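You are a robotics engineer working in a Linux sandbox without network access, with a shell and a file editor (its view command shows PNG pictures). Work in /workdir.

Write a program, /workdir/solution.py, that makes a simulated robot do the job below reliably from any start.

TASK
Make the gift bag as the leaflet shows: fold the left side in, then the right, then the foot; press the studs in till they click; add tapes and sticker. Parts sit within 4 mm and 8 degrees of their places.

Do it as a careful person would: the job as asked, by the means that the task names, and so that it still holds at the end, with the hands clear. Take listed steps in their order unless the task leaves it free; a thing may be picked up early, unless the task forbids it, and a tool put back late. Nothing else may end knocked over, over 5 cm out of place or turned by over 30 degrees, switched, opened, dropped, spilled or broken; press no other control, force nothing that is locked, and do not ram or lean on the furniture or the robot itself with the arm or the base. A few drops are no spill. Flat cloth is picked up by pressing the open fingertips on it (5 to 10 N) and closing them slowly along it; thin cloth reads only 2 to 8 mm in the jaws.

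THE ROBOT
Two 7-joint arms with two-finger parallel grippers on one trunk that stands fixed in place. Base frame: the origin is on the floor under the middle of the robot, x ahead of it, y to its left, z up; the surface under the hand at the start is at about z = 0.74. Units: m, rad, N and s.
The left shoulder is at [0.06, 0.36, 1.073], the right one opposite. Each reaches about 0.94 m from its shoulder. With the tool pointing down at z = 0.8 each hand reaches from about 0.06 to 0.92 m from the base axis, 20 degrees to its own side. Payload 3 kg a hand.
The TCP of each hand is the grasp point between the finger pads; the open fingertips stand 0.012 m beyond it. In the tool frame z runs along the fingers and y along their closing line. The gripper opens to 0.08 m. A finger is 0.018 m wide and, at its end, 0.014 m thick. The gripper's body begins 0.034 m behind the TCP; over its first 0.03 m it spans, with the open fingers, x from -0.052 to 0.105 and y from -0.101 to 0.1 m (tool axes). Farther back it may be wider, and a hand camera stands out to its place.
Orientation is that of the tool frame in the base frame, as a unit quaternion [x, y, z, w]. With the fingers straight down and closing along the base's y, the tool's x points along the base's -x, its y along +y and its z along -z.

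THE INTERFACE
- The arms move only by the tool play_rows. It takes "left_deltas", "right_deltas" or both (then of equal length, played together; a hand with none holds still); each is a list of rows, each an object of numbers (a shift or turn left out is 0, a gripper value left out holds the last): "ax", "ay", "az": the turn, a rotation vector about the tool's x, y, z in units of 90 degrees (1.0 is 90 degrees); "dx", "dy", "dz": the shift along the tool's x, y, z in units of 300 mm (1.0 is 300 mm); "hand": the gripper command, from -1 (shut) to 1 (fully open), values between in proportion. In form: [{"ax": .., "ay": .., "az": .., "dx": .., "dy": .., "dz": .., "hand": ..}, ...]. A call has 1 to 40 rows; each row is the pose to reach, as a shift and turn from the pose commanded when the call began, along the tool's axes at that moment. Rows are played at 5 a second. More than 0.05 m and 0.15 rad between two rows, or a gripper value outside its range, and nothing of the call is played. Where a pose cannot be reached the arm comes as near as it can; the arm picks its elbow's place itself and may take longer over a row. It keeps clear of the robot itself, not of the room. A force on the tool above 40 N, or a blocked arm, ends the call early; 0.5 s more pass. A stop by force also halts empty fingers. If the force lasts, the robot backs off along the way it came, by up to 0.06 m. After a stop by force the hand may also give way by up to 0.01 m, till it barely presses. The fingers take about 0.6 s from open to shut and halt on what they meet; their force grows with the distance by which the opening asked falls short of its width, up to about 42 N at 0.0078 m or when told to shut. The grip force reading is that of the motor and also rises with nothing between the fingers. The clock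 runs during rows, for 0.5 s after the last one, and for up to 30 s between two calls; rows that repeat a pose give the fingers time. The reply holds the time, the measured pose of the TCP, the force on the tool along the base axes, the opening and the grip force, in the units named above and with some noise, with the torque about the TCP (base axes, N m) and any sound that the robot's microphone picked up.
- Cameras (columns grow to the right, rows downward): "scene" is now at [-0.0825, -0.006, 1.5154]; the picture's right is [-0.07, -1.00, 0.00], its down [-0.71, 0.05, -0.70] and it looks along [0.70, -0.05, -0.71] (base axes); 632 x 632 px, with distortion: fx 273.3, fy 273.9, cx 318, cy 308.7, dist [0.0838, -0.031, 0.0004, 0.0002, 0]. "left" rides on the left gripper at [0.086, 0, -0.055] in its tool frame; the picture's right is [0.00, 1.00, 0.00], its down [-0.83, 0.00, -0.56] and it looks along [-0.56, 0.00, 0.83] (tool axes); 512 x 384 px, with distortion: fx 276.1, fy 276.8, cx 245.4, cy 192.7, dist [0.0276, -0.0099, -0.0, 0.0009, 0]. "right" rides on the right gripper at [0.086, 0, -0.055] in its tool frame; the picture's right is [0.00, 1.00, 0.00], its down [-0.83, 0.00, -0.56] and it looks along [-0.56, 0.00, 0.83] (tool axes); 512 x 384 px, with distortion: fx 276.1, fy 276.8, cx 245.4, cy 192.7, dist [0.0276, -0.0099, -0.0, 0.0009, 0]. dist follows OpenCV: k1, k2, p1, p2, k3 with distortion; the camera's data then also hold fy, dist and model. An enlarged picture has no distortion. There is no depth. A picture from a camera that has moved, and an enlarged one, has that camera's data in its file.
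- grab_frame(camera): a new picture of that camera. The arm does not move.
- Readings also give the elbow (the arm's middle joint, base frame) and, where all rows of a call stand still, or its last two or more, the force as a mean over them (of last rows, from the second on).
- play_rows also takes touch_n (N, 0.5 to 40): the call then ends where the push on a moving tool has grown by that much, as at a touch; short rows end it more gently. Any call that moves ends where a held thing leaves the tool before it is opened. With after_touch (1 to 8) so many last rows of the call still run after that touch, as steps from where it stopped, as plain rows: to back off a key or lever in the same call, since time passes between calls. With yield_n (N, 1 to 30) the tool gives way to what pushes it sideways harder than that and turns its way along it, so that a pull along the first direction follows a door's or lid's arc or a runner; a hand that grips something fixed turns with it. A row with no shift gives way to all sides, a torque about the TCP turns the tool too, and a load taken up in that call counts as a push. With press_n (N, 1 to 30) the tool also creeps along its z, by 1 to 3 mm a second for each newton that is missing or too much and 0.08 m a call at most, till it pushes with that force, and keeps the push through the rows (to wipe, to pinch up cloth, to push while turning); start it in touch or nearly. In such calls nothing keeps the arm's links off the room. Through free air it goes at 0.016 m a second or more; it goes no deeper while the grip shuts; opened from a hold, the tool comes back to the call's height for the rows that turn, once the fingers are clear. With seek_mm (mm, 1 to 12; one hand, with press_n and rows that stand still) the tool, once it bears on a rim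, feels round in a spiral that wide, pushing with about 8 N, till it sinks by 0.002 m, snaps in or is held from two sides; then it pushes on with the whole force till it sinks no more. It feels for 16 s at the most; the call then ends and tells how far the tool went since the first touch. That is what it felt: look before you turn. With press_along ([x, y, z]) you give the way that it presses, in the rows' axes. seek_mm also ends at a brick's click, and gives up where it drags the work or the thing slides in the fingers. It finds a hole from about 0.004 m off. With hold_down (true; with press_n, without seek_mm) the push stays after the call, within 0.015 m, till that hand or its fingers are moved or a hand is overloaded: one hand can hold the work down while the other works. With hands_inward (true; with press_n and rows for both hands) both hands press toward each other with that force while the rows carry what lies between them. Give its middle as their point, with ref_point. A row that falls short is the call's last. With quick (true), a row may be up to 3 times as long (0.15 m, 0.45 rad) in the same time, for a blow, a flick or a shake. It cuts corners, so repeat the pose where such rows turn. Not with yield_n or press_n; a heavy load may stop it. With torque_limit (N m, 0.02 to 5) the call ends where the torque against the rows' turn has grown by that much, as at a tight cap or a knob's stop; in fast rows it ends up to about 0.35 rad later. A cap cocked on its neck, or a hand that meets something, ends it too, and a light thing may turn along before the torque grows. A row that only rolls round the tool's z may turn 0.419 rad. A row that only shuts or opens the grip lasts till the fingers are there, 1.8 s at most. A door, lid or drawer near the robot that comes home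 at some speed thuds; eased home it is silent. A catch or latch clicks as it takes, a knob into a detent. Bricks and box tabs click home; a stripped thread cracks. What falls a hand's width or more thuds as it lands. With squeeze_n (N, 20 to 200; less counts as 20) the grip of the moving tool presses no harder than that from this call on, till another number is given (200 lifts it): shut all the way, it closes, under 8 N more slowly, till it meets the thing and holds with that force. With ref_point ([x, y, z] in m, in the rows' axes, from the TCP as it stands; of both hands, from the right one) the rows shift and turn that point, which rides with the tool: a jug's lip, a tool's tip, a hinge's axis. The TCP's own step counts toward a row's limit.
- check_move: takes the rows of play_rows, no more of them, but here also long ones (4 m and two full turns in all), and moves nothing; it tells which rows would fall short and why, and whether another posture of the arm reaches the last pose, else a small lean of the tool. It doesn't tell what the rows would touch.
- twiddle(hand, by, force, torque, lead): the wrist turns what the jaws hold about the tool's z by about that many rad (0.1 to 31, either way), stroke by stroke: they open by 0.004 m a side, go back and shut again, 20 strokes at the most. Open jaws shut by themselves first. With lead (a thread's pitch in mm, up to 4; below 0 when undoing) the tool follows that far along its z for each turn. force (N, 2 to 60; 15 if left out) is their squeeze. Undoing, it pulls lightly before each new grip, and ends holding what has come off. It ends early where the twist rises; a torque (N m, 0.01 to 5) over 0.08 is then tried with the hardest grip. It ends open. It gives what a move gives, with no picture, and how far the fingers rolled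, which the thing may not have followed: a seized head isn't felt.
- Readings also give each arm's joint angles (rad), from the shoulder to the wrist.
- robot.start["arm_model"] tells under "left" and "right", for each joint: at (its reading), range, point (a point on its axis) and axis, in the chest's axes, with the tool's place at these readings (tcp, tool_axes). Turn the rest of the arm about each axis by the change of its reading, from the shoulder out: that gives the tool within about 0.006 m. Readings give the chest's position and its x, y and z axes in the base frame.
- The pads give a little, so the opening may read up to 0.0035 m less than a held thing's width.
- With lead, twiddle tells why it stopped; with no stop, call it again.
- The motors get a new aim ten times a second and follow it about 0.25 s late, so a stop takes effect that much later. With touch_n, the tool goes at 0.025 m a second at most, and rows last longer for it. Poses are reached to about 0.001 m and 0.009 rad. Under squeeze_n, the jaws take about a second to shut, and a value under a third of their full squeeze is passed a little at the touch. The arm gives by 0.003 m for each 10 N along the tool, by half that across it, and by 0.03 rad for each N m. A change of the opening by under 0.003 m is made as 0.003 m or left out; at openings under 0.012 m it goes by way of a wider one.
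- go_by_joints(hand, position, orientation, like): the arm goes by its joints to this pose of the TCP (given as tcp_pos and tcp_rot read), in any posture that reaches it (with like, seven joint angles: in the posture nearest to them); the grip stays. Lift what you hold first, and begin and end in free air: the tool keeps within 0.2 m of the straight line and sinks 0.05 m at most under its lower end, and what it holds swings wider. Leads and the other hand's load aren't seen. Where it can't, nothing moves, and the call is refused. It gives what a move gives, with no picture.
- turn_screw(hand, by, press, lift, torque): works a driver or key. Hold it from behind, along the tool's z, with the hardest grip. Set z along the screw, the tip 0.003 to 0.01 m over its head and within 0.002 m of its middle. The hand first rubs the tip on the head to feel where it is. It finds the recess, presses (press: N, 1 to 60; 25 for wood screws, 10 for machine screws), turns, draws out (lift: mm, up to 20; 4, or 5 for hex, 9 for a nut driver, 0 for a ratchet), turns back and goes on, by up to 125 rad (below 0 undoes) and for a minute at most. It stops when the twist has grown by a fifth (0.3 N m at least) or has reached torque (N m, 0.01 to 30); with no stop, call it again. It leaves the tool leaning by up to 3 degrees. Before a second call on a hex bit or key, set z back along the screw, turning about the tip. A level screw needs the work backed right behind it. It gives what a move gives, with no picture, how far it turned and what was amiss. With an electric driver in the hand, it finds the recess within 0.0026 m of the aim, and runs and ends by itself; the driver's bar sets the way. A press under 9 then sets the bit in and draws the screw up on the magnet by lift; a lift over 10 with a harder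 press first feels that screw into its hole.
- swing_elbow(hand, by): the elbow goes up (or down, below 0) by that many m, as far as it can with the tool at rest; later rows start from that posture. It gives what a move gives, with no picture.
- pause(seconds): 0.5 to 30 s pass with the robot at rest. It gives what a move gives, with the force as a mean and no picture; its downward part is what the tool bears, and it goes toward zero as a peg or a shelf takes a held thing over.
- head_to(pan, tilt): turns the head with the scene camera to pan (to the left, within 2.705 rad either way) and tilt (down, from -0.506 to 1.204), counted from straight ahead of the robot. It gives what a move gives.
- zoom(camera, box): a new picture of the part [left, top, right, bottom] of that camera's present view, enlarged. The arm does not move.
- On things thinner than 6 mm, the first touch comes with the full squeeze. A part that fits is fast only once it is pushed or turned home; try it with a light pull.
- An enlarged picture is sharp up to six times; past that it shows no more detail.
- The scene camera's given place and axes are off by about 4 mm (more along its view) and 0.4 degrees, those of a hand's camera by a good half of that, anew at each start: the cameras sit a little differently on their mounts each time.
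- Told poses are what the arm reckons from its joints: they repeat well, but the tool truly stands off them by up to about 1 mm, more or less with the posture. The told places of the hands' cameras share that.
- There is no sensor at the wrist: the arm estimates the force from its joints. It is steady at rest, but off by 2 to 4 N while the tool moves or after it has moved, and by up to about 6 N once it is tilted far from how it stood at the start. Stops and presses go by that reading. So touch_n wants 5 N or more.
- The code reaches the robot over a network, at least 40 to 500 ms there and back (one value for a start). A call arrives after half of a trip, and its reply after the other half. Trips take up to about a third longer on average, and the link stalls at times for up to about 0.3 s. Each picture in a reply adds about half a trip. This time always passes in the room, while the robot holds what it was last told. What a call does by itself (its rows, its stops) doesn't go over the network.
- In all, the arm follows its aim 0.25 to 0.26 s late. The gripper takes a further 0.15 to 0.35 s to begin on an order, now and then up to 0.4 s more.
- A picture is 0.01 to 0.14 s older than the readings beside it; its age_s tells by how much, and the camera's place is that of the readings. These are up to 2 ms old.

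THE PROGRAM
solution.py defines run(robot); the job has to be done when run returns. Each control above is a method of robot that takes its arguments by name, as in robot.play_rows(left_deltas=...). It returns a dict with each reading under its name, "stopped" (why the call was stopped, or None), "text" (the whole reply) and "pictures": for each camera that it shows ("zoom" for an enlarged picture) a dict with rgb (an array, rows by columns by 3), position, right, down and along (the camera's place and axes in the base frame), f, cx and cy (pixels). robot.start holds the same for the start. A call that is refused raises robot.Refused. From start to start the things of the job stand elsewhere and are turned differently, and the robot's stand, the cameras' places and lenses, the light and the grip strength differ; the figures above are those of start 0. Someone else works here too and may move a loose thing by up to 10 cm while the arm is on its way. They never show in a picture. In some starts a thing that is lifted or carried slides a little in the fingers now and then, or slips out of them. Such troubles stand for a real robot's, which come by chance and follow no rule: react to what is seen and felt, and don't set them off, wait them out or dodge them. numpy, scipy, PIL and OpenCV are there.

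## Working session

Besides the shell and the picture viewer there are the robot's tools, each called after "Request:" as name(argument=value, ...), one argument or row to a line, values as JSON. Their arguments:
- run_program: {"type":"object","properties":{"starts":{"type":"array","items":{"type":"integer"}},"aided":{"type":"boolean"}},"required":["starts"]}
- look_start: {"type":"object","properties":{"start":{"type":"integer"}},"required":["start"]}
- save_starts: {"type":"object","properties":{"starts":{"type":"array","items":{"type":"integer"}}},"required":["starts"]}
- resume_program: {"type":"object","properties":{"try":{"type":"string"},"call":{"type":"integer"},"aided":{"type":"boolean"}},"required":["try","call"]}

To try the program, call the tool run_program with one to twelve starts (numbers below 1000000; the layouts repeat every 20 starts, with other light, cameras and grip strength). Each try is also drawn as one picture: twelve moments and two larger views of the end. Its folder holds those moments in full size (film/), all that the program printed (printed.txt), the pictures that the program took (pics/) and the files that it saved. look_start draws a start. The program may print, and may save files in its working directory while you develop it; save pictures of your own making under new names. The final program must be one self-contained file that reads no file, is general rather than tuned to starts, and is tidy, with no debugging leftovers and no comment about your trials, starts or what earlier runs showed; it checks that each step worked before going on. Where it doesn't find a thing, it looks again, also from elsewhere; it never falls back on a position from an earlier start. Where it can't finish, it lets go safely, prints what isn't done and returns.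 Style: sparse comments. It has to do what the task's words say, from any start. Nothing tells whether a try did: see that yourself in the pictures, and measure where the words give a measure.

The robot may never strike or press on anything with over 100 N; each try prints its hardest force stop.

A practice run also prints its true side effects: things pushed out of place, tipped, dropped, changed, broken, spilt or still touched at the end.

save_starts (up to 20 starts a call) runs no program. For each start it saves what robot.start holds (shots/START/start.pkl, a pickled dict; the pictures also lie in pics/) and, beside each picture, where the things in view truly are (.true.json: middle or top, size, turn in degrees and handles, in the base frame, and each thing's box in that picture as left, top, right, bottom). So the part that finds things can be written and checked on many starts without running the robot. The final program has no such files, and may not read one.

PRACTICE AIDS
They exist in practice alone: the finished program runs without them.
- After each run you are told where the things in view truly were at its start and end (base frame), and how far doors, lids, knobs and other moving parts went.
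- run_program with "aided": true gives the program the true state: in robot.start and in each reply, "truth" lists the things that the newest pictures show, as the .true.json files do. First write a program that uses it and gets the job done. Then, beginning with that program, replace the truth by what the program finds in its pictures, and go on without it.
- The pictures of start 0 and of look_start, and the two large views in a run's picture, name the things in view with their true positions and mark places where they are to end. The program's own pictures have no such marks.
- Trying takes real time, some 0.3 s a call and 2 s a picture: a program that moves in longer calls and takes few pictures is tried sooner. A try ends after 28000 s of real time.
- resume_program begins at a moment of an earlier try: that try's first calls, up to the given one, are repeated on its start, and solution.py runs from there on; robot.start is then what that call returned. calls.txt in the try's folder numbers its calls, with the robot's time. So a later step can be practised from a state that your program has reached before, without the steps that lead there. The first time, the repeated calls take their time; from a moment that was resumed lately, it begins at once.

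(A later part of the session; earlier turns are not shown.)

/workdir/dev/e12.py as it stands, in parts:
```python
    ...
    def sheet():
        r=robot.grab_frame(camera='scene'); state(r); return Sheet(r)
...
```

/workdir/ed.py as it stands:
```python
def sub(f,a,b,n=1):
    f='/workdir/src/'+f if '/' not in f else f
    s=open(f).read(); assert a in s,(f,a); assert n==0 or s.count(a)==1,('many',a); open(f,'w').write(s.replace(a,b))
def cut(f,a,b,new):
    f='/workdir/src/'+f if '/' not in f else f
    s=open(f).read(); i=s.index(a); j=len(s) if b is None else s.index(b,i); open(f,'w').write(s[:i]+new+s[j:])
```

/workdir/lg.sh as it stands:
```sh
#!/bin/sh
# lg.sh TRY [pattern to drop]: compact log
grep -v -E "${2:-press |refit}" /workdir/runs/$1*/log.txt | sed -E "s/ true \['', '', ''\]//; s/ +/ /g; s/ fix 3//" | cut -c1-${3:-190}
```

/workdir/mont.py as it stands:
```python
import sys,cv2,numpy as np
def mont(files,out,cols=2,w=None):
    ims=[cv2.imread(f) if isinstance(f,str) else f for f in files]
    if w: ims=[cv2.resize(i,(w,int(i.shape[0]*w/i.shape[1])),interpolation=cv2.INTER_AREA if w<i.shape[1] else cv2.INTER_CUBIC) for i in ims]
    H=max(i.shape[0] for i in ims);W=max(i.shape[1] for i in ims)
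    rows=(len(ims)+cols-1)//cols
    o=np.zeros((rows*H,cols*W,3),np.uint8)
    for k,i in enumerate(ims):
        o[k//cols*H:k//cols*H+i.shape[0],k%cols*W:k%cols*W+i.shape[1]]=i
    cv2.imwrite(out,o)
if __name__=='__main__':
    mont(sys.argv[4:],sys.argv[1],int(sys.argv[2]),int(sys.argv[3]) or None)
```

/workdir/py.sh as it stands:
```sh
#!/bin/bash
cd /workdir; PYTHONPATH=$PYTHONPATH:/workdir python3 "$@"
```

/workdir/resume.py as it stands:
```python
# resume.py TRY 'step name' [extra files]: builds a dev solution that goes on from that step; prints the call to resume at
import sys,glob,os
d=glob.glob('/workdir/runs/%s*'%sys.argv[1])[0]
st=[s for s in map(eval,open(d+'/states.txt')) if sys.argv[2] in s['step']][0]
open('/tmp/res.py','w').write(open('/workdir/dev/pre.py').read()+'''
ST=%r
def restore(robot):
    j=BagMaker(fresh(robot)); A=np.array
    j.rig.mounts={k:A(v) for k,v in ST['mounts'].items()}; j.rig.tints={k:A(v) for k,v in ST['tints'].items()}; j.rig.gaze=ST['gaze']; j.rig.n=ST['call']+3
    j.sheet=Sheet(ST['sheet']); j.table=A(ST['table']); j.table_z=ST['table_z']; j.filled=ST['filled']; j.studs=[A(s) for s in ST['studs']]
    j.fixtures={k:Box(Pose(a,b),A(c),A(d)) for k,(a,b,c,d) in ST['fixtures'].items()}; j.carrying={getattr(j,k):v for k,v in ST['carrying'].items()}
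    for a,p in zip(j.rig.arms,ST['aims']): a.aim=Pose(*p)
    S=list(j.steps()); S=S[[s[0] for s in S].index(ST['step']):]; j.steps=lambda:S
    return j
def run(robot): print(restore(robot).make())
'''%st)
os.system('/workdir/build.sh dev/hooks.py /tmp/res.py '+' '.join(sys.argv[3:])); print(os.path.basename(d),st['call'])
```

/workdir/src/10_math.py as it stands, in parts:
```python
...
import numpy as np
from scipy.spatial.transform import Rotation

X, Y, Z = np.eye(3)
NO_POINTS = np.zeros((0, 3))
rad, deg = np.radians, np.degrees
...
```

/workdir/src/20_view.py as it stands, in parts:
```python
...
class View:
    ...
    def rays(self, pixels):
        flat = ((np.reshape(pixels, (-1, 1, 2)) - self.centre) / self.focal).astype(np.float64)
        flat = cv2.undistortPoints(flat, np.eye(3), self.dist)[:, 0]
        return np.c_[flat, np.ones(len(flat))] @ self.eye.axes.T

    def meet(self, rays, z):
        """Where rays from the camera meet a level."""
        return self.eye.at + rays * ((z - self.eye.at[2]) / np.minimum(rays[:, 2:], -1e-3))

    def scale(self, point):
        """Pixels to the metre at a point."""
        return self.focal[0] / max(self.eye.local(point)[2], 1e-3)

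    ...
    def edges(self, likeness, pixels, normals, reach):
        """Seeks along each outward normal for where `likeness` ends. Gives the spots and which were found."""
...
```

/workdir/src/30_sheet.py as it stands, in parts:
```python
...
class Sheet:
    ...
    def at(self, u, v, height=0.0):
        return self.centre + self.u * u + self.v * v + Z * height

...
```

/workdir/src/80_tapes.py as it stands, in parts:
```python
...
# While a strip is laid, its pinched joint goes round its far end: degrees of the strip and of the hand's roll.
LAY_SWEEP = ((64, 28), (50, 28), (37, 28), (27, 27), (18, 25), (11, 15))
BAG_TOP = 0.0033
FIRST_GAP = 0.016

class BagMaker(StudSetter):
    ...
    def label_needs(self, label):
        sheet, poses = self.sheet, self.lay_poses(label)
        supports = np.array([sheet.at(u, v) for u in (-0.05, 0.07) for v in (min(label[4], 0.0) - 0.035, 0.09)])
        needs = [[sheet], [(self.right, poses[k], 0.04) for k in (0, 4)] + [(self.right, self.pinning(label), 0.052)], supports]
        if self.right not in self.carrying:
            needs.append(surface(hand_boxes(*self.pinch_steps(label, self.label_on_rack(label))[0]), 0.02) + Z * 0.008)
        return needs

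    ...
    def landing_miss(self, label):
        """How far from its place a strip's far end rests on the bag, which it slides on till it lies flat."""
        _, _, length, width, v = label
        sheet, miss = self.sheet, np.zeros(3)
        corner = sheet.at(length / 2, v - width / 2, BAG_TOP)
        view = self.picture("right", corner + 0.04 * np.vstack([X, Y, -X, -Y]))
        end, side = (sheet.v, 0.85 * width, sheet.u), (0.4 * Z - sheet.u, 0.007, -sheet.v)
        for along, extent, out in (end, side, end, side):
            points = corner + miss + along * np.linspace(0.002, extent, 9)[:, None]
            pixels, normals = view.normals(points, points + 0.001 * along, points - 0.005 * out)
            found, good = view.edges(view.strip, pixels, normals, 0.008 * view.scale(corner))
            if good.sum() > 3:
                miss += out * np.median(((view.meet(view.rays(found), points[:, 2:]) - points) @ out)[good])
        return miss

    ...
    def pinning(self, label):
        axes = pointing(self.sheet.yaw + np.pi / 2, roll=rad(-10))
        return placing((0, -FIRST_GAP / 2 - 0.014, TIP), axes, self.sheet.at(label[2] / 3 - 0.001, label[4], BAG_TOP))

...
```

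Request:
resume_program(
  try="037_start46",
  call=212,
  aided=true,
)

```text
start 46: the program ran to its end; ended at 517 s after 120 calls; force stops 0; side effects: none; picture: runs/065_start46/film.png
truly, at the start (base frame, m): printed sheet middle [0.457, -0.036, 0.74], turned -64.0 degrees; white tape strip middle [0.488, -0.333, 0.785], turned -124.0 degrees; white tape strip middle [0.538, -0.367, 0.785], turned -124.0 degrees; purple sticker middle [0.592, -0.402, 0.786], turned -124.0 degrees; gold press stud middle [0.417, 0.187, 0.747], turned -106.0 degrees; gold press stud middle [0.593, 0.283, 0.747], turned -99.0 degrees; gold press stud middle [0.425, -0.043, 0.748], turned -37.0 degrees; leaflet middle [0.73, -0.039, 0.873], turned -89.0 degrees; printed sheet right flap middle [0.512, -0.147, 0.756], turned to 19.7 degrees (shut 180.0, open 0.0); tape strip holder middle [0.531, -0.386, 0.762], turned -124.0 degrees; stud holder middle [0.468, 0.24, 0.748], turned -90.0 degrees; printed sheet left flap middle [0.404, 0.075, 0.756], turned to 19.7 degrees (shut 180.0, open 0.0); printed sheet foot flap middle [0.342, -0.092, 0.751], turned to 32.0 degrees (shut 180.0, open 0.0)
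truly, at the end (base frame, m): printed sheet middle [0.489, -0.012, 0.74], turned -90.0 degrees; white tape strip middle [0.456, -0.012, 0.744], turned -90.0 degrees; white tape strip middle [0.571, -0.01, 0.744], turned -90.0 degrees; purple sticker middle [0.51, -0.005, 0.744], turned -90.0 degrees; gold press stud middle [0.4, 0.044, 0.749], turned -16.0 degrees; gold press stud middle [0.399, -0.066, 0.749], turned -99.0 degrees; gold press stud middle [0.4, -0.011, 0.749], turned -38.0 degrees; tape strip holder middle [0.531, -0.386, 0.762], turned -124.0 degrees; stud holder middle [0.468, 0.24, 0.748], turned -90.0 degrees
truly, parts that move: printed sheet right flap turns from 180 (shut) to 0 (open) degrees: 19.7 at the start, 19.7 to 180.3 on the way, 179.7 at the end; printed sheet left flap turns from 180 (shut) to 0 (open) degrees: 19.7 at the start, 19.7 to 180.1 on the way, 179.6 at the end; printed sheet foot flap turns from 180 (shut) to 0 (open) degrees: 32 at the start, 32 to 179.6 on the way, 179.6 at the end
['the sticker lies 7 mm and 2 degrees off']
```

```bash
cd /workdir && for t in 064 065; do ./lg.sh $t zzz 330 | grep -E "ST|label_err|!|miss"; done
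```

```text
 235 364 landing_miss [-1.3 -1.4 0. ]
 237 366 landing_miss [-0.1 -0.1 0. ]
ST p5 bag[ 1. -1. -1.] [ 9. 2. 17.] 0/17 | gap bag[ 1. -1. -2.] [ 4. 2. 17.] 0/27 | pres bag[ 1. -3. -2.] [10. 3. 16.] 0/12 | open bag[ 2. -3. -2.] [1. 3. 7.] 0/11 | up bag[ 2. -3. -2.] [0. 2. 4.] 0/0 | 
 250 380 label_error seen [ 1. -33.] 0.0 true [(array([ 0.4, -33. , 4. ]), 0.0)]
 272 424 landing_miss [-0.6 -1.3 0. ]
 274 425 landing_miss [-0.4 -0.4 0. ]
ST p5 bag[ 2. -1. -1.] [ 9. 2. 17.] -1/15 | gap bag[ 3. -1. -2.] [ 4. 2. 16.] -1/29 | pres bag[ 3. -3. -2.] [11. 2. 16.] 0/16 | open bag[ 5. -2. -2.] [-0. 2. 7.] 0/13 | up bag[ 4. -4. -2.] [-0. 2. 4.] 0/1 | 
 288 441 label_error seen [ 0.6 82. ] 0.0 true [(array([-0.1, 82.1, 4. ]), 0.0)]
 311 486 landing_miss [-0.1 -2.4 0. ]
 313 487 landing_miss [0.6 0.2 0. ]
ST p5 bag[ 1. -1. -1.] [ 6. 2. 15.] 1/14 | gap bag[-6. 0. -2.] [ 6. 1. 15.] 0/7 | pres bag[-3. -3. -2.] [ 8. 2. 14.] 0/8 | open bag[-2. -1. -2.] [-0. 1. 6.] 0/9 | up bag[-3. -2. -2.] [-0. 1. 4.] 0/0 | 
 327 503 label_error seen [-1.5 24.5] 0.0 true [(array([-0.2, 24. , 4. ]), 0.0)]
 235 364 landing_miss [-1.7 -2.5 0. ]
 237 365 landing_miss [1.1 0.2 0. ]
 239 366 landing_miss [-0.1 0.1 0. ]
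ST p5 bag[ 1. -1. -1.] [ 8. 2. 17.] 0/18 | gap bag[ 1. -1. -2.] [ 3. 2. 17.] 0/32 | pres bag[ 2. -4. -2.] [ 9. 3. 16.] 0/12 | open bag[ 3. -3. -2.] [0. 2. 7.] 0/12 | up bag[ 2. -4. -2.] [-1. 2. 4.] 0/1 | 
 252 381 label_error seen [ 0.5 -33. ] 0.0 true [(array([ -0.6, -33. , 4. ]), 0.0)]
 274 424 landing_miss [-0.9 -1.7 0. ]
 276 425 landing_miss [ 0.1 -0.2 0. ]
ST p5 bag[ 4. -1. -1.] [ 5. 2. 17.] 0/15 | gap bag[ 4. -1. -2.] [ 1. 2. 16.] 0/29 | pres bag[ 4. -3. -2.] [ 8. 2. 16.] 0/12 | open bag[ 5. -3. -2.] [-2. 3. 7.] 0/11 | up bag[ 4. -4. -2.] [-2. 3. 4.] 0/0 | 
 289 440 label_error seen [-1.4 82.5] 1.4 true [(array([-1.6, 83. , 4. ]), 0.0)]
 313 485 landing_miss [4.8 2.3 0. ]
 315 486 landing_miss [0.3 0. 0. ]
ST p5 bag[ 2. -1. -1.] [ 0. -2. 15.] 0/18 | gap bag[-5. 0. -2.] [ 0. -2. 15.] 0/11 | pres bag[ 2. 0. -2.] [ 3. -2. 15.] -1/12 | open bag[ 1. 1. -2.] [-6. -2. 5.] 0/6 | up bag[ 1. 0. -2.] [-7. -2. 4.] 0/0 | 
 328 502 label_error seen [-7. 21.5] 1.7 true [(array([-7., 21., 4.]), 0.0)]
```

```bash
cd /workdir && cat src/20_view.py && ls runs/065_start46/pics | grep zoom | grep png | tr '\n' ' '; grep -n zoom runs/065_start46/calls.txt | tail -20 | tr '\n' ' '
```

```text
# ---------------------------------------------------------------- pictures

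def chroma(rgb):
    """Greenness and warmth; neither changes in a shadow."""
    r, g, b = np.moveaxis(np.log(rgb + 5.0), -1, 0)
    return np.stack([g - (r + b) / 2, (r - b) / 2], -1)


class View:
    """A picture with its camera. Colours are told relative to the table's, as likenesses from 0 to 1."""

    def __init__(self, picture, camera, mount, tint=None):
        self.camera = camera
        self.rgb = np.asarray(picture["rgb"], np.float32)
        self.told = Pose(picture["position"], np.c_[picture["right"], picture["down"], picture["along"]])
        self.focal = np.array([picture["f"], picture.get("fy", picture["f"])])
        self.centre = np.array([picture["cx"], picture["cy"]]) - 0.5
        self.dist = np.asarray(picture.get("dist", np.zeros(5)), float)
        self.set_mount(mount)
        smooth = cv2.GaussianBlur(self.rgb, (0, 0), 0.7)
        colour, value = chroma(smooth), smooth.max(-1)
        self.tint, level = self._table_colour(colour[::3, ::3], value[::3, ::3], tint)
        self.green, self.warm = np.moveaxis(colour - self.tint, -1, 0).astype(np.float32)
        self.light = (value / level).astype(np.float32)
        self.hidden = np.zeros(value.shape, bool)

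    @staticmethod
    def _table_colour(colour, value, tint):
        colour, value = colour[value > 40], value[value > 40]
        if tint is None:
            greenish = colour[(colour[:, 0] > 0.13) & (colour[:, 0] < 0.32) & (np.abs(colour[:, 1]) < 0.3)]
            tint = np.median(greenish, axis=0) if len(greenish) else np.array([0.2, 0.0])
        for _ in range(3):
            near = np.linalg.norm(colour - tint, axis=1) < 0.05
            if near.sum() <= 0.03 * len(near):
                return tint, 0.6 * np.percentile(value, 80) if len(value) else 100.0
            tint = np.median(colour[near], axis=0)
        return tint, np.median(value[near])

    @cached_property
    def foreign(self):
        return ramp(np.hypot(np.minimum(self.green, 0.6 * self.green), 1.2 * self.warm), 0.06, 0.13)

    @cached_property
    def paper(self):
        return self.foreign * ramp(self.light, 0.3, 0.5)

    @cached_property
    def vivid(self):
        vivid = self.paper * ramp(np.hypot(self.green + 0.16, self.warm - 0.03), 0.15, 0.25)
        return cv2.morphologyEx(vivid, cv2.MORPH_CLOSE, disc(3))

    @cached_property
    def white(self):
        return np.maximum(self.foreign - self.vivid, 0) * ramp(self.light, 0.6, 0.9)

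    @cached_property
    def purple(self):
        return ramp(-self.green, 0.25, 0.4) * ramp(0.1 * -self.green - self.warm, 0.0, 0.08)

    @cached_property
    def strip(self):
        """White, purple or a blend of the two, in any light."""
        blend = ramp(-self.green, 0.16, 0.8)
        off = np.hypot(self.green + 0.16 + 0.64 * blend, self.warm - 0.04 + 0.28 * blend)
        return cv2.morphologyEx(1 - ramp(off, 0.13, 0.21), cv2.MORPH_OPEN, disc(5))

    @cached_property
    def wood(self):
        return ramp(self.warm, 0.12, 0.2) * ramp(0.2 - np.abs(self.green + 0.04), 0.0, 0.06)

    @cached_property
    def gold(self):
        return ramp(self.warm + 0.3 * self.green, 0.4, 0.56) * ramp(self.light, 0.15, 0.3)

    def set_mount(self, mount):
        self.eye = Pose(self.told.world(mount[:3]), self.told.axes @ turn(mount[3:]))

    def project(self, points):
        q = self.eye.local(points)
        x, y = np.clip(np.moveaxis(q[..., :2] / np.maximum(q[..., 2:], 1e-3), -1, 0), -1.7, 1.7)
        k1, k2, p1, p2, k3 = self.dist
        r2 = np.minimum(x * x + y * y, 2.9)
        gain = 1 + r2 * (k1 + r2 * (k2 + r2 * k3))
        return self.centre + self.focal * np.stack([x * gain + 2 * p1 * x * y + p2 * (r2 + 2 * x * x),
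                                                    y * gain + 2 * p2 * x * y + p1 * (r2 + 2 * y * y)], -1)

    def rays(self, pixels):
        flat = ((np.reshape(pixels, (-1, 1, 2)) - self.centre) / self.focal).astype(np.float64)
        flat = cv2.undistortPoints(flat, np.eye(3), self.dist)[:, 0]
        return np.c_[flat, np.ones(len(flat))] @ self.eye.axes.T

    def meet(self, rays, z):
        """Where rays from the camera meet a level."""
        return self.eye.at + rays * ((z - self.eye.at[2]) / np.minimum(rays[:, 2:], -1e-3))

    def scale(self, point):
        """Pixels to the metre at a point."""
        return self.focal[0] / max(self.eye.local(point)[2], 1e-3)

    def shows(self, pixels, margin=3):
        size = np.array(self.hidden.shape[::-1]) - 1
        columns, rows = np.clip(np.round(pixels), 0, size).astype(int).T
        return np.all((pixels >= margin) & (pixels <= size - margin), axis=-1) & ~self.hidden[rows, columns]

    @staticmethod
    def sample(image, pixels):
        pixels = pixels.astype(np.float32)
        return cv2.remap(image.astype(np.float32), pixels[..., 0], pixels[..., 1], cv2.INTER_LINEAR)

    def cover(self, solids, grow=0):
        """The pixels that convex solids, each given by points, cover."""
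        mask = np.zeros(self.hidden.shape, np.uint8)
        for points in solids:
            points = points[self.eye.local(points)[:, 2] > 0.02]
            if len(points) > 2:
                cv2.fillConvexPoly(mask, cv2.convexHull(np.round(self.project(points) * 8).astype(np.int32)), 1, shift=3)
        return cv2.dilate(mask, disc(2 * grow + 1)) > 0

    def normals(self, points, ahead, middles):
        """The pixels of points on outlines, and the normals there that lead away from the middles."""
        pixels = self.project(points)
        normals = (self.project(ahead) - pixels)[:, ::-1] * (1, -1)
        normals /= np.linalg.norm(normals, axis=1, keepdims=True) + 1e-9
        return pixels, normals * np.where(np.sum(normals * (pixels - self.project(middles)), axis=1) < 0, -1, 1)[:, None]

    def edges(self, likeness, pixels, normals, reach):
        """Seeks along each outward normal for where `likeness` ends. Gives the spots and which were found."""
        steps = np.arange(-2 * int(reach) - 8, 2 * int(reach) + 9) / 2
        lines = pixels[:, None] + normals[:, None] * steps[:, None]
        sideways = normals[:, None, ::-1] * (1, -1)
        like = sum(self.sample(likeness, lines + k * sideways) for k in (-1, 0, 1)) / 3
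        rgb = sum(self.sample(self.rgb, lines + k * sideways) ** 2.2 for k in (-1, 0, 1)) / 3e3
        n = len(steps) - 16
        contrast = sum(like[:, k:k + n] - like[:, 16 - k:16 - k + n] for k in range(7)) / 7
        best = np.argmax(contrast - 0.15 * np.abs(steps[8:-8]) / reach, axis=1)
        rows = np.arange(len(pixels))
        window = rgb[rows[:, None], best[:, None] + np.arange(17)]
        step = window[:, 13:].mean(1) - window[:, :4].mean(1)
        slope = np.maximum(np.einsum("nkc,nc->nk", np.diff(window[:, 2:15], axis=1), step), 0) ** 2 + 1e-6
        offset = steps[best + 8] + slope @ (np.arange(12) - 5.5) / slope.sum(1) / 2
        found = pixels + normals * offset[:, None]
        return found, (contrast[rows, best] > 0.55) & (np.abs(offset) < reach)

    def match(self, likeness, solids, centre, yaws, span, cell):
        """Slides the silhouette of some solids over the level of `centre`. Gives (score, place, yaw), best first."""
        shadows = [[(self.meet(centre + points @ turn(Z * yaw).T - self.eye.at, centre[2]) - centre)[:, :2] / cell
                    for points in solids] for yaw in yaws]
        half, slide = int(max(np.abs(part).max() for shadow in shadows for part in shadow)) + 6, int(span / cell)
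        steps = np.arange(-half - slide, half + slide + 1) * cell
        pixels = self.project(centre + X * steps[None, :, None] + Y * steps[:, None, None])
        like, fits = self.sample(likeness * ~self.hidden, pixels), self.sample((2 * likeness - 1) * ~self.hidden, pixels)
        found = []
        for yaw, shadow in zip(yaws, shadows):
            inner = np.zeros((2 * half + 1,) * 2, np.uint8)
            for part in shadow:
                cv2.fillConvexPoly(inner, cv2.convexHull(np.round((part + half) * 8).astype(np.int32)), 1, shift=3)
            outer, rim = cv2.dilate(inner, disc(9)) - inner, inner - cv2.erode(inner, disc(9))
            scores = (cv2.matchTemplate(fits, np.float32(inner / inner.sum() + rim / rim.sum()) / 2, cv2.TM_CCORR)
                      - cv2.matchTemplate(like, np.float32(outer / outer.sum()), cv2.TM_CCORR))
            _, score, _, spot = cv2.minMaxLoc(scores)
            found.append((score, centre + np.r_[np.array(spot) - slide, 0] * cell, yaw))
        return sorted(found, key=lambda item: -item[0])

    def find(self, likeness, solids, centre, yaw, span, swing, cell):
        """Matches coarsely, then finely. Gives the score and the pose."""
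        for coarse in (3, 1):
            step = np.clip(1.5 * coarse * cell / np.abs(np.vstack(solids)[:, :2]).max(), 0.01, 0.15)
            yaws = yaw + step * np.arange(-round(swing / step), round(swing / step) + 1)
            score, centre, yaw = self.match(likeness, solids, centre, yaws, span, coarse * cell)[0]
            span, swing = 16 * cell, 2 * step
        return score, Pose(centre, turn(Z * yaw))
255_zoom.png 273_zoom.png 275_zoom.png 277_zoom.png 297_zoom.png 315_zoom.png 317_zoom.png 337_zoom.png 356_zoom.png 359_zoom.png 130:130 210.1 s zoom 131:131 211.8 s zoom 149:149 243.2 s zoom 150:150 244.9 s zoom 156:156 256.7 s zoom 158:158 259.9 s zoom 176:176 283.4 s zoom 178:178 286.5 s zoom 195:195 308.5 s zoom 197:197 311.7 s zoom 218:218 338.0 s zoom 235:235 363.8 s zoom 237:237 365.0 s zoom 239:239 365.9 s zoom 257:257 396.9 s zoom 274:274 424.1 s zoom 276:276 425.0 s zoom 295:295 457.8 s zoom 313:313 485.4 s zoom 315:315 486.6 s zoom 
```

```bash
cd /workdir && ls runs/064_start46/pics | grep zoom | grep png | tr '\n' ' '; cd runs; python3 ../mont.py /tmp/a.png 4 450 065_start46/pics/{273,315,356,359}_zoom.png $(ls 064_start46/pics/*zoom.png | sed -n '2p;5p;8p;9p')
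```

```text
255_zoom.png 273_zoom.png 275_zoom.png 295_zoom.png 313_zoom.png 315_zoom.png 336_zoom.png 354_zoom.png 356_zoom.png 
```

View /tmp/a.png

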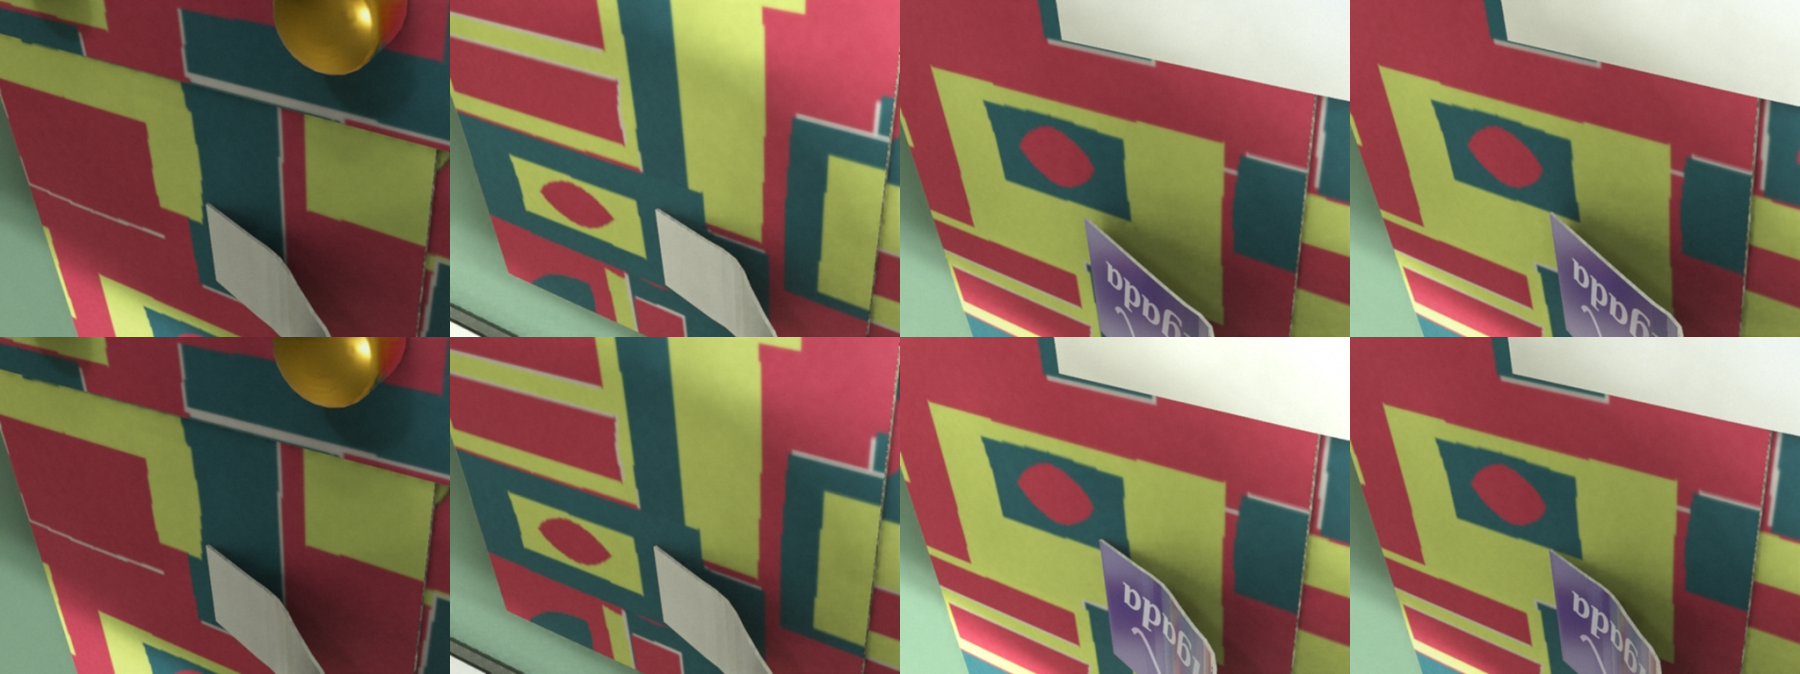

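```bash
cd /workdir && cat > /tmp/e.py <<'E'
from ed import *
f='80_tapes.py'
sub(f,"((64, 28), (50, 28), (37, 28), (27, 27), (18, 25), (11, 15))","((64, 28), (50, 28), (40, 22), (32, 8), (21, 12), (11, 15))")
sub(f,"for k in (0, 4)]","for k in (0, 3, 5)]")
cut(f,"        end, side = (sheet.v","        return miss","""        end, side = (sheet.v, 0.85 * width, sheet.u), (0.4 * Z - sheet.u, 0.2 * length, -sheet.v)
        for along, extent, out in (end, side, end, side):
            runs = np.linspace(0.002, extent, 11)
            points = corner + miss + along * runs[:, None]
            pixels, normals = view.normals(points, points + 0.001 * along, points - 0.005 * out)
            found, good = view.edges(view.strip, pixels, normals, 0.008 * view.scale(corner))
            if good.sum() > 4:
                offsets = (view.meet(view.rays(found), points[:, 2:]) - points) @ out
                miss += out * siegelslopes(offsets[good], runs[good])[1]
""")
sub('10_math.py',"from scipy.spatial.transform import Rotation\n","from scipy.spatial.transform import Rotation\nfrom scipy.stats import siegelslopes\n")
E
./py.sh /tmp/e.py; head -14 src/10_math.py; python3 resume.py 037_start46 'taking the first tape' dev/stat.py
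```

```text
"""Gift bag: fold the three flaps, press in the studs, add the tapes and the sticker."""
from functools import cached_property
from itertools import product

import cv2
import numpy as np
from scipy.spatial.transform import Rotation
from scipy.stats import siegelslopes

X, Y, Z = np.eye(3)
NO_POINTS = np.zeros((0, 3))
rad, deg = np.radians, np.degrees

TABLE_Z = 0.74
1688 solution.py
037_start46 212
```

Request:
resume_program(
  try="037_start46",
  call=212,
  aided=true,
)

```text
start 46: the program ran to its end; ended at 521 s after 119 calls; force stops 0; side effects: none; picture: runs/066_start46/film.png
truly, at the start (base frame, m): printed sheet middle [0.457, -0.036, 0.74], turned -64.0 degrees; white tape strip middle [0.488, -0.333, 0.785], turned -124.0 degrees; white tape strip middle [0.538, -0.367, 0.785], turned -124.0 degrees; purple sticker middle [0.592, -0.402, 0.786], turned -124.0 degrees; gold press stud middle [0.417, 0.187, 0.747], turned -106.0 degrees; gold press stud middle [0.593, 0.283, 0.747], turned -99.0 degrees; gold press stud middle [0.425, -0.043, 0.748], turned -37.0 degrees; leaflet middle [0.73, -0.039, 0.873], turned -89.0 degrees; printed sheet right flap middle [0.512, -0.147, 0.756], turned to 19.7 degrees (shut 180.0, open 0.0); tape strip holder middle [0.531, -0.386, 0.762], turned -124.0 degrees; stud holder middle [0.468, 0.24, 0.748], turned -90.0 degrees; printed sheet left flap middle [0.404, 0.075, 0.756], turned to 19.7 degrees (shut 180.0, open 0.0); printed sheet foot flap middle [0.342, -0.092, 0.751], turned to 32.0 degrees (shut 180.0, open 0.0)
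truly, at the end (base frame, m): printed sheet middle [0.489, -0.013, 0.74], turned -88.0 degrees; white tape strip middle [0.456, -0.014, 0.744], turned -88.0 degrees; white tape strip middle [0.57, -0.013, 0.744], turned -87.0 degrees; purple sticker middle [0.514, -0.012, 0.744], turned -88.0 degrees; gold press stud middle [0.398, 0.039, 0.749], turned -14.0 degrees; gold press stud middle [0.402, -0.071, 0.749], turned -97.0 degrees; gold press stud middle [0.4, -0.016, 0.749], turned -35.0 degrees; tape strip holder middle [0.531, -0.386, 0.762], turned -124.0 degrees; stud holder middle [0.468, 0.24, 0.748], turned -90.0 degrees
truly, parts that move: printed sheet right flap turns from 180 (shut) to 0 (open) degrees: 19.7 at the start, 19.7 to 180.3 on the way, 179.7 at the end; printed sheet left flap turns from 180 (shut) to 0 (open) degrees: 19.7 at the start, 19.7 to 180.1 on the way, 179.6 at the end; printed sheet foot flap turns from 180 (shut) to 0 (open) degrees: 32 at the start, 32 to 179.6 on the way, 179.6 at the end
[]
```

Request:
resume_program(
  try="037_start46",
  call=212,
  aided=true,
)

```text
start 46: the program ran to its end; ended at 520 s after 118 calls; force stops 0; side effects: none; picture: runs/067_start46/film.png
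truly, at the start (base frame, m): printed sheet middle [0.457, -0.036, 0.74], turned -64.0 degrees; white tape strip middle [0.488, -0.333, 0.785], turned -124.0 degrees; white tape strip middle [0.538, -0.367, 0.785], turned -124.0 degrees; purple sticker middle [0.592, -0.402, 0.786], turned -124.0 degrees; gold press stud middle [0.417, 0.187, 0.747], turned -106.0 degrees; gold press stud middle [0.593, 0.283, 0.747], turned -99.0 degrees; gold press stud middle [0.425, -0.043, 0.748], turned -37.0 degrees; leaflet middle [0.73, -0.039, 0.873], turned -89.0 degrees; printed sheet right flap middle [0.512, -0.147, 0.756], turned to 19.7 degrees (shut 180.0, open 0.0); tape strip holder middle [0.531, -0.386, 0.762], turned -124.0 degrees; stud holder middle [0.468, 0.24, 0.748], turned -90.0 degrees; printed sheet left flap middle [0.404, 0.075, 0.756], turned to 19.7 degrees (shut 180.0, open 0.0); printed sheet foot flap middle [0.342, -0.092, 0.751], turned to 32.0 degrees (shut 180.0, open 0.0)
truly, at the end (base frame, m): printed sheet middle [0.486, -0.012, 0.74], turned -90.0 degrees; white tape strip middle [0.568, -0.012, 0.744], turned -91.0 degrees; white tape strip middle [0.453, -0.011, 0.744], turned -91.0 degrees; purple sticker middle [0.511, -0.01, 0.744], turned -91.0 degrees; gold press stud middle [0.398, 0.044, 0.749], turned -16.0 degrees; gold press stud middle [0.397, -0.066, 0.749], turned -99.0 degrees; gold press stud middle [0.397, -0.011, 0.749], turned -38.0 degrees; tape strip holder middle [0.531, -0.386, 0.762], turned -124.0 degrees; stud holder middle [0.468, 0.24, 0.748], turned -90.0 degrees
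truly, parts that move: printed sheet right flap turns from 180 (shut) to 0 (open) degrees: 19.7 at the start, 19.7 to 180.3 on the way, 179.7 at the end; printed sheet left flap turns from 180 (shut) to 0 (open) degrees: 19.7 at the start, 19.7 to 180.1 on the way, 179.6 at the end; printed sheet foot flap turns from 180 (shut) to 0 (open) degrees: 32 at the start, 32 to 179.6 on the way, 179.6 at the end
[]
```

```bash
cd /workdir && for t in 066 067; do ./lg.sh $t zzz 330 | grep -E "ST|label_err|!|miss"; done
```

```text
 235 365 landing_miss [-1. -1.2 0. ]
 237 366 landing_miss [ 0.3 -0.2 0. ]
ST p5 bag[ 1. -1. -1.] [ 8. 2. 17.] 0/19 | gap bag[ 0. -1. -2.] [ 5. 2. 17.] -1/24 | pres bag[ 0. -3. -2.] [11. 2. 16.] 0/12 | open bag[ 1. -2. -2.] [1. 1. 5.] 0/7 | up bag[ 1. -3. -2.] [1. 2. 4.] 0/1 | 
 250 381 label_error seen [ 1.1 -33.5] 1.4 true [(array([ 0.8, -33. , 4. ]), 0.0)]
 272 424 landing_miss [-0.2 -0.5 0. ]
ST p5 bag[ 2. -2. -1.] [ 7. 1. 17.] -1/16 | gap bag[ 1. -2. -2.] [ 4. 1. 16.] -1/25 | pres bag[ 1. -3. -2.] [13. 2. 15.] 0/11 | open bag[ 3. -2. -2.] [2. 1. 4.] 1/5 | up bag[ 2. -3. -2.] [4. 1. 4.] 0/0 | 
 286 441 label_error seen [ 3. 80.9] 0.0 true [(array([ 3.8, 80.9, 4. ]), 0.0)]
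 310 487 landing_miss [ 1.3 -1. 0. ]
 312 488 landing_miss [ 0.5 -0.1 0. ]
ST p5 bag[ 0. -3. -1.] [ 7. 3. 14.] 0/5 | gap bag[ 0. -3. -2.] [ 3. 2. 14.] 0/17 | pres bag[ 6. -3. -2.] [ 5. 2. 13.] 0/10 | open bag[ 7. -3. -2.] [-0. 2. 4.] 0/2 | up bag[ 7. -4. -2.] [-0. 2. 4.] 0/0 | 
 326 504 label_error seen [-0.4 25.5] 0.0 true [(array([-0.1, 25. , 4. ]), 0.0)]
 235 365 landing_miss [-0.1 -1. 0. ]
 237 366 landing_miss [-0.1 -0.1 0. ]
ST p5 bag[ 2. -1. -1.] [ 7. 2. 17.] 0/15 | gap bag[ 0. -1. -2.] [ 4. 1. 16.] 0/20 | pres bag[ 1. -2. -2.] [ 9. 1. 16.] 0/11 | open bag[ 2. -2. -2.] [0. 1. 7.] 0/12 | up bag[ 1. -3. -2.] [0. 2. 4.] 0/1 | 
 250 381 label_error seen [ 0.5 -33.5] 1.4 true [(array([ 0.4, -33. , 4. ]), 0.0)]
 272 424 landing_miss [ 0.6 -0.4 0. ]
ST p5 bag[ 2. -2. -1.] [ 6. 1. 16.] 0/14 | gap bag[ 1. -2. -2.] [ 3. 1. 16.] -1/25 | pres bag[ 1. -2. -2.] [ 9. 1. 15.] -1/8 | open bag[ 1. -2. -2.] [0. 1. 5.] -1/6 | up bag[ 0. -3. -2.] [-1. 1. 4.] -1/1 | 
 285 440 label_error seen [ 0. 81.] 0.0 true [(array([-0.6, 81. , 4. ]), -1.0)]
 310 487 landing_miss [ 2.5 -1.1 0. ]
 312 488 landing_miss [ 0.2 -0.8 0. ]
ST p5 bag[ 1. -2. -1.] [ 4. 2. 13.] 0/5 | gap bag[ 2. -2. -2.] [ 0. 2. 14.] -1/21 | pres bag[ 7. -4. -2.] [ 3. 1. 13.] 0/10 | open bag[ 8. -4. -2.] [-1. 2. 4.] -1/1 | up bag[ 7. -5. -2.] [-1. 2. 5.] -1/0 | 
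 325 503 label_error seen [-1.5 25. ] 1.7 true [(array([-1., 25., 5.]), -1.0)]
```

```bash
cd /workdir && cat > /tmp/e.py <<'E'
from ed import *
f='80_tapes.py'
sub(f,"(21, 12), (11, 15))","(21, 10), (11, 12))")
sub(f,"FIRST_GAP = 0.016","FIRST_GAP = 0.02")
sub(f,"roll=rad(-10))","roll=rad(-5))")
sub(f,"self.sheet.at(label[2] / 3 - 0.001, label[4], BAG_TOP))","self.sheet.at(label[2] / 6 + 0.005, label[4], BAG_TOP))")
E
./py.sh /tmp/e.py; cat src/55_loose.py src/70_studs.py
```

```text
# ---------------------------------------------------------------- loose studs

STUD_WIDTH = 0.024


class Tidier(Workplace):
    held = None

    def examine(self, near):
        """Looks closely at a stud from two sides or more."""
        self.studs = [place for place in self.studs if apart(place, near) > 0.012] + [near]
        views, screens = [], self.sheet.boxes()[:3] + list(self.fixtures.values())
        around = near + 0.035 * np.vstack([X, Y, -X, -Y])
        for view in self.looks(self.left, near, 0.19, (0.0, -1.3, 1.3, -2.5), around, STUD_WIDTH):
            found = [place for place, _ in gold_patches(view, near[2], 0.4) if apart(place, near) < 0.025]
            if found:
                views.append(view)
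                place = min(found, key=lambda place: apart(place, near))
                stud = fit_stud(views[-3:], place, screens) if len(views) > 1 else None
                if stud:
                    self.studs[-1] = stud.centre
                    return stud
            elif depth_in(self.table, near) < 0 or clearance(screens, near[None]) > 0.04:
                break
        raise Trouble("the stud isn't to be seen there")

    def grasp_plan(self, stud):
        """The best pose in which to take a stud by its head, and the room that it leaves."""
        level = stud.tilt < rad(12) or stud.tilt > rad(165)
        yaws = [(yaw, 0.0005 * abs(yaw)) for yaw in np.arange(-15, 7) * np.pi / 12] if level else [
            (azimuth(-stud.axis), 0.0), (azimuth(stud.axis), 0.005)]
        cloud = np.vstack([self.obstacles(but=stud.centre), surface(self.sheet.boxes()[:3], 0.006)])
        cloud = cloud[cloud[:, 2] > stud.centre[2] - 0.003]
        height = stud.extent(-Z)
        options = []
        for (yaw, penalty), pitch in product(yaws, rad([0, -12, 12, -24, 24])):
            across = -0.003 if stud.tilt + pitch > rad(20) else 0.002 if pitch < -0.3 else 0.0
            below = height - 0.001 - (0.009 + np.sign(pitch) * across) * abs(np.sin(pitch))
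            depth = max(0.008, TIP - below / np.cos(pitch))
            pose = placing((across, 0, depth), pointing(yaw, pitch), stud.centre)
            if self.left.can_turn(pose):
                room = min(self.left.slack(pose), *(clearance(hand_boxes(pose + pose.axes[:, 2] * -lift, STUD_WIDTH), cloud)
                                                    for lift in (0.0, 0.02)))
                options.append((min(room, 0.008) - penalty - 0.012 * abs(pitch) - 1.5 * (depth - 0.008), room, pose))
        if not options:
            raise Trouble("the hand can't turn to the stud")
        _, room, pose = max(options, key=lambda option: option[0])
        return pose, room

    def pick(self, stud):
        arm = self.left
        pose, room = self.grasp_plan(stud)
        if room < 0.001 and self.free_from_sheet(stud, pose):
            stud = self.examine(stud.centre)
            pose, room = self.grasp_plan(stud)
        back = -pose.axes[:, 2]
        self.travel(arm, pose + back * 0.055, STUD_WIDTH, 0.06)
        view = self.picture("left")
        if not any(apart(place, stud.centre) < 0.005 for place, _ in gold_patches(view, stud.centre[2], 0.3)):
            raise Trouble("the stud has gone")
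        arm.move(pose + back * 0.015, step=0.02)
        arm.move(pose, step=0.006)
        arm.grip(0.0)
        self.studs = [place for place in self.studs if apart(place, stud.centre) > 0.012]
        self.held = Stud(pose.local(stud.centre) * (1, 0, 1), stud.axis @ pose.axes * (1, 0, 1))
        arm.move(pose + back * 0.015, pose + back * 0.04, step=0.015)
        if not self.holds_stud():
            raise Trouble("the fingers missed the stud")

    def holds_stud(self):
        if not 0.008 < self.left.width < 0.018:
            self.held = None
        return self.held is not None

    def free_from_sheet(self, stud, pose):
        """Drags the sheet off a stud that it crowds. Tells whether it did."""
        if depth_in(self.sheet.faces()[3], stud.centre) > -0.02 or stud.centre[2] > self.table_z + 0.013:
            return False
        column = np.vstack([stud.centre + 0.02 * heading(k) + Z * h for k in np.arange(12) * np.pi / 6 for h in np.arange(5) / 100])
        shift, _, room = self.free_shift(self.obstacles(), [self.sheet], [], self.sheet.points(3, 0.5 * Sheet.PANEL), column)
        if room > 0.005 or not shift.any():
            return False
        self.drag(shift)
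        return True

    def righting_pitch(self):
        """The tool's pitch at which the held stud stands upright."""
        return wrap(np.arctan2(self.held.axis[0], -self.held.axis[2]), rad(30))

    def set_aside(self):
        """Puts the held stud down on a free spot, as much nearer to upright as the wrist can bring it. Gives the spot."""
        arm, held = self.left, self.held
        pitch = self.righting_pitch()
        pitch = 0.0 if pitch < rad(-28) else pitch if pitch < rad(62) else min(pitch - rad(35), rad(68))
        axes = pointing(np.pi / 2 if pitch > rad(26) else 0.0, pitch)
        height = self.table_z + Stud(Z, axes @ held.axis).extent(-Z) + 0.0004
        cloud, holder = self.everything(), self.fixtures.get("stud holder")
        remote = max(self.sheet.centre[1] + 0.3, holder.pose.at[1] + 0.07 if holder else 0.0)

        def cost(spot):
            pose = placing(held.centre, axes, spot)
            room = min(np.hypot(*(cloud - spot)[:, :2].T).min() - 0.035, depth_in(self.table, spot) - 0.08, arm.slack(pose) - 0.03,
                       clearance(hand_boxes(pose, STUD_WIDTH), cloud))
            return apart(spot, arm.aim.at) + 30 * max(0.015 - room, 0.0) + 3 * max(remote - spot[1], 0.0) + (not arm.can_turn(pose))

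        spot = min((np.array([x, y, height]) for x, y in product(np.arange(0.36, 0.8, 0.02), np.arange(0.1, 0.45, 0.02))), key=cost)
        pose = placing(held.centre, axes, spot)
        self.travel(arm, pose + Z * 0.035, low=0.05)
        arm.move(pose + Z * 0.006, step=0.012)
        arm.move(pose, step=0.002)
        arm.grip(STUD_WIDTH)
        self.held = None
        arm.move(pose + Z * 0.015, pose + Z * 0.05, step=0.012)
        self.studs.append(spot)
        return spot

    def make_room(self, needs):
        """Clears studs away and drags the sheet till `needs()`, the last arguments of free_shift, are met."""
        for _ in range(10):
            crowding = [place for place in self.studs if max(depth_in(face, place) for face in self.sheet.faces()) > -0.02]
            crowding.sort(key=lambda place: apart(place, self.sheet.centre))
            if not crowding:
                shift, cost, room = self.free_shift(self.obstacles(), *needs())
                if room > 0.01:
                    return
                if self.studs and cost > self.free_shift(self.fixed(), *needs())[1] + 0.08:
                    crowding = sorted(self.studs, key=lambda place: -self.free_shift(
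                        np.vstack([self.fixed(), Stud(place).points()]), *needs())[1])
                elif np.linalg.norm(shift) > 0.008:
                    self.drag(shift)
                elif room > 0.002:
                    return
                else:
                    break
            if crowding:
                self.pick(self.examine(crowding[0]))
                self.set_aside()
                self.survey()
        raise Trouble("there is no room round the sheet")


# ---------------------------------------------------------------- setting the studs

class StudSetter(Folder):
    def find_stud(self):
        """The place of a loose stud; where the head shows none, the hand's camera looks round."""
        if not self.studs:
            self.survey()
        for u, v in product((-0.25, 0.0, -0.42, 0.22), (0.0, 0.12)):
            if self.studs:
                break
            for view in self.looks(self.left, self.sheet.at(u, v), 0.32, (-1.3, 1.3), width=WIDE):
                self.note_studs(view, 0.2)
        if not self.studs:
            raise Trouble("no loose stud is to be seen")
        return min(self.studs, key=lambda place: apart(place, self.sheet.at(0, -0.09)))

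    def fetch_stud(self):
        """Ends with a stud held straight, pin down."""
        place = self.find_stud()
        for _ in range(7):
            self.pick(self.examine(place))
            if abs(self.righting_pitch()) < rad(7) and abs(self.left.aim.axes[2, 0]) < 0.05:
                return
            place = self.set_aside()
        raise Trouble("the stud won't stand upright")

    def stud_pose(self, place, head=(0, 0, 0.008)):
        """The pose in which a held stud's pin meets the socket."""
        return placing(head, pointing(self.sheet.yaw + np.pi / 2), self.sheet.at(*place, 0.0107))

    def stud_needs(self):
        hands = [(self.left, self.stud_pose(place), STUD_WIDTH) for place in STUD_PLACES]
        return [self.sheet], hands, self.sheet.points(3, 0.9 * Sheet.PANEL)

    def push_home(self, touch):
        """Pushes harder by steps till it clicks. Tells whether it did."""
        arm, clicks, depth = self.left, self.rig.clicks, 0.007
        arm.move(touch + Z * 0.014, step=0.012)
        arm.move(touch + Z * 0.003, step=0.003)
        idle = arm.load
        try:
            while self.rig.clicks == clicks and depth < 0.02 and arm.load - idle < 34:
                arm.move(touch + Z * -depth, step=0.002)
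                depth += 0.002
        except Trouble:
            pass
        arm.move(touch + Z * -0.001, step=0.004)
        return self.rig.clicks > clicks

    def set_stud(self, place):
        arm = self.left
        self.make_room(self.stud_needs)
        self.fetch_stud()
        self.travel(arm, self.stud_pose(place, self.held.centre) + Z * 0.05, low=0.06)
        view = self.picture("left")
        self.refit([view])
        if not self.holds_stud():
            raise Trouble("the stud slipped out")
        clicked = self.push_home(self.stud_pose(place, self.held.centre))
        arm.grip(STUD_WIDTH)
        self.held = None
        arm.move(arm.aim + Z * 0.015, arm.aim + Z * 0.06, step=0.015)
        if not clicked:
            stud = self.examine(self.sheet.at(*place, 0.01))
            if apart(stud.centre, self.sheet.at(*place)) > 0.003 or stud.tilt > rad(12):
                raise Trouble("the stud missed its socket")
            top = placing(Z * TIP, pointing(), stud.centre + Z * 0.005)
            self.travel(arm, top + Z * 0.03, 0.0)
            clicked = self.push_home(top)
            arm.move(top + Z * 0.05)
            if not clicked:
                raise Trouble("the stud doesn't click")
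            self.studs.pop()
        self.filled.append(place)
```

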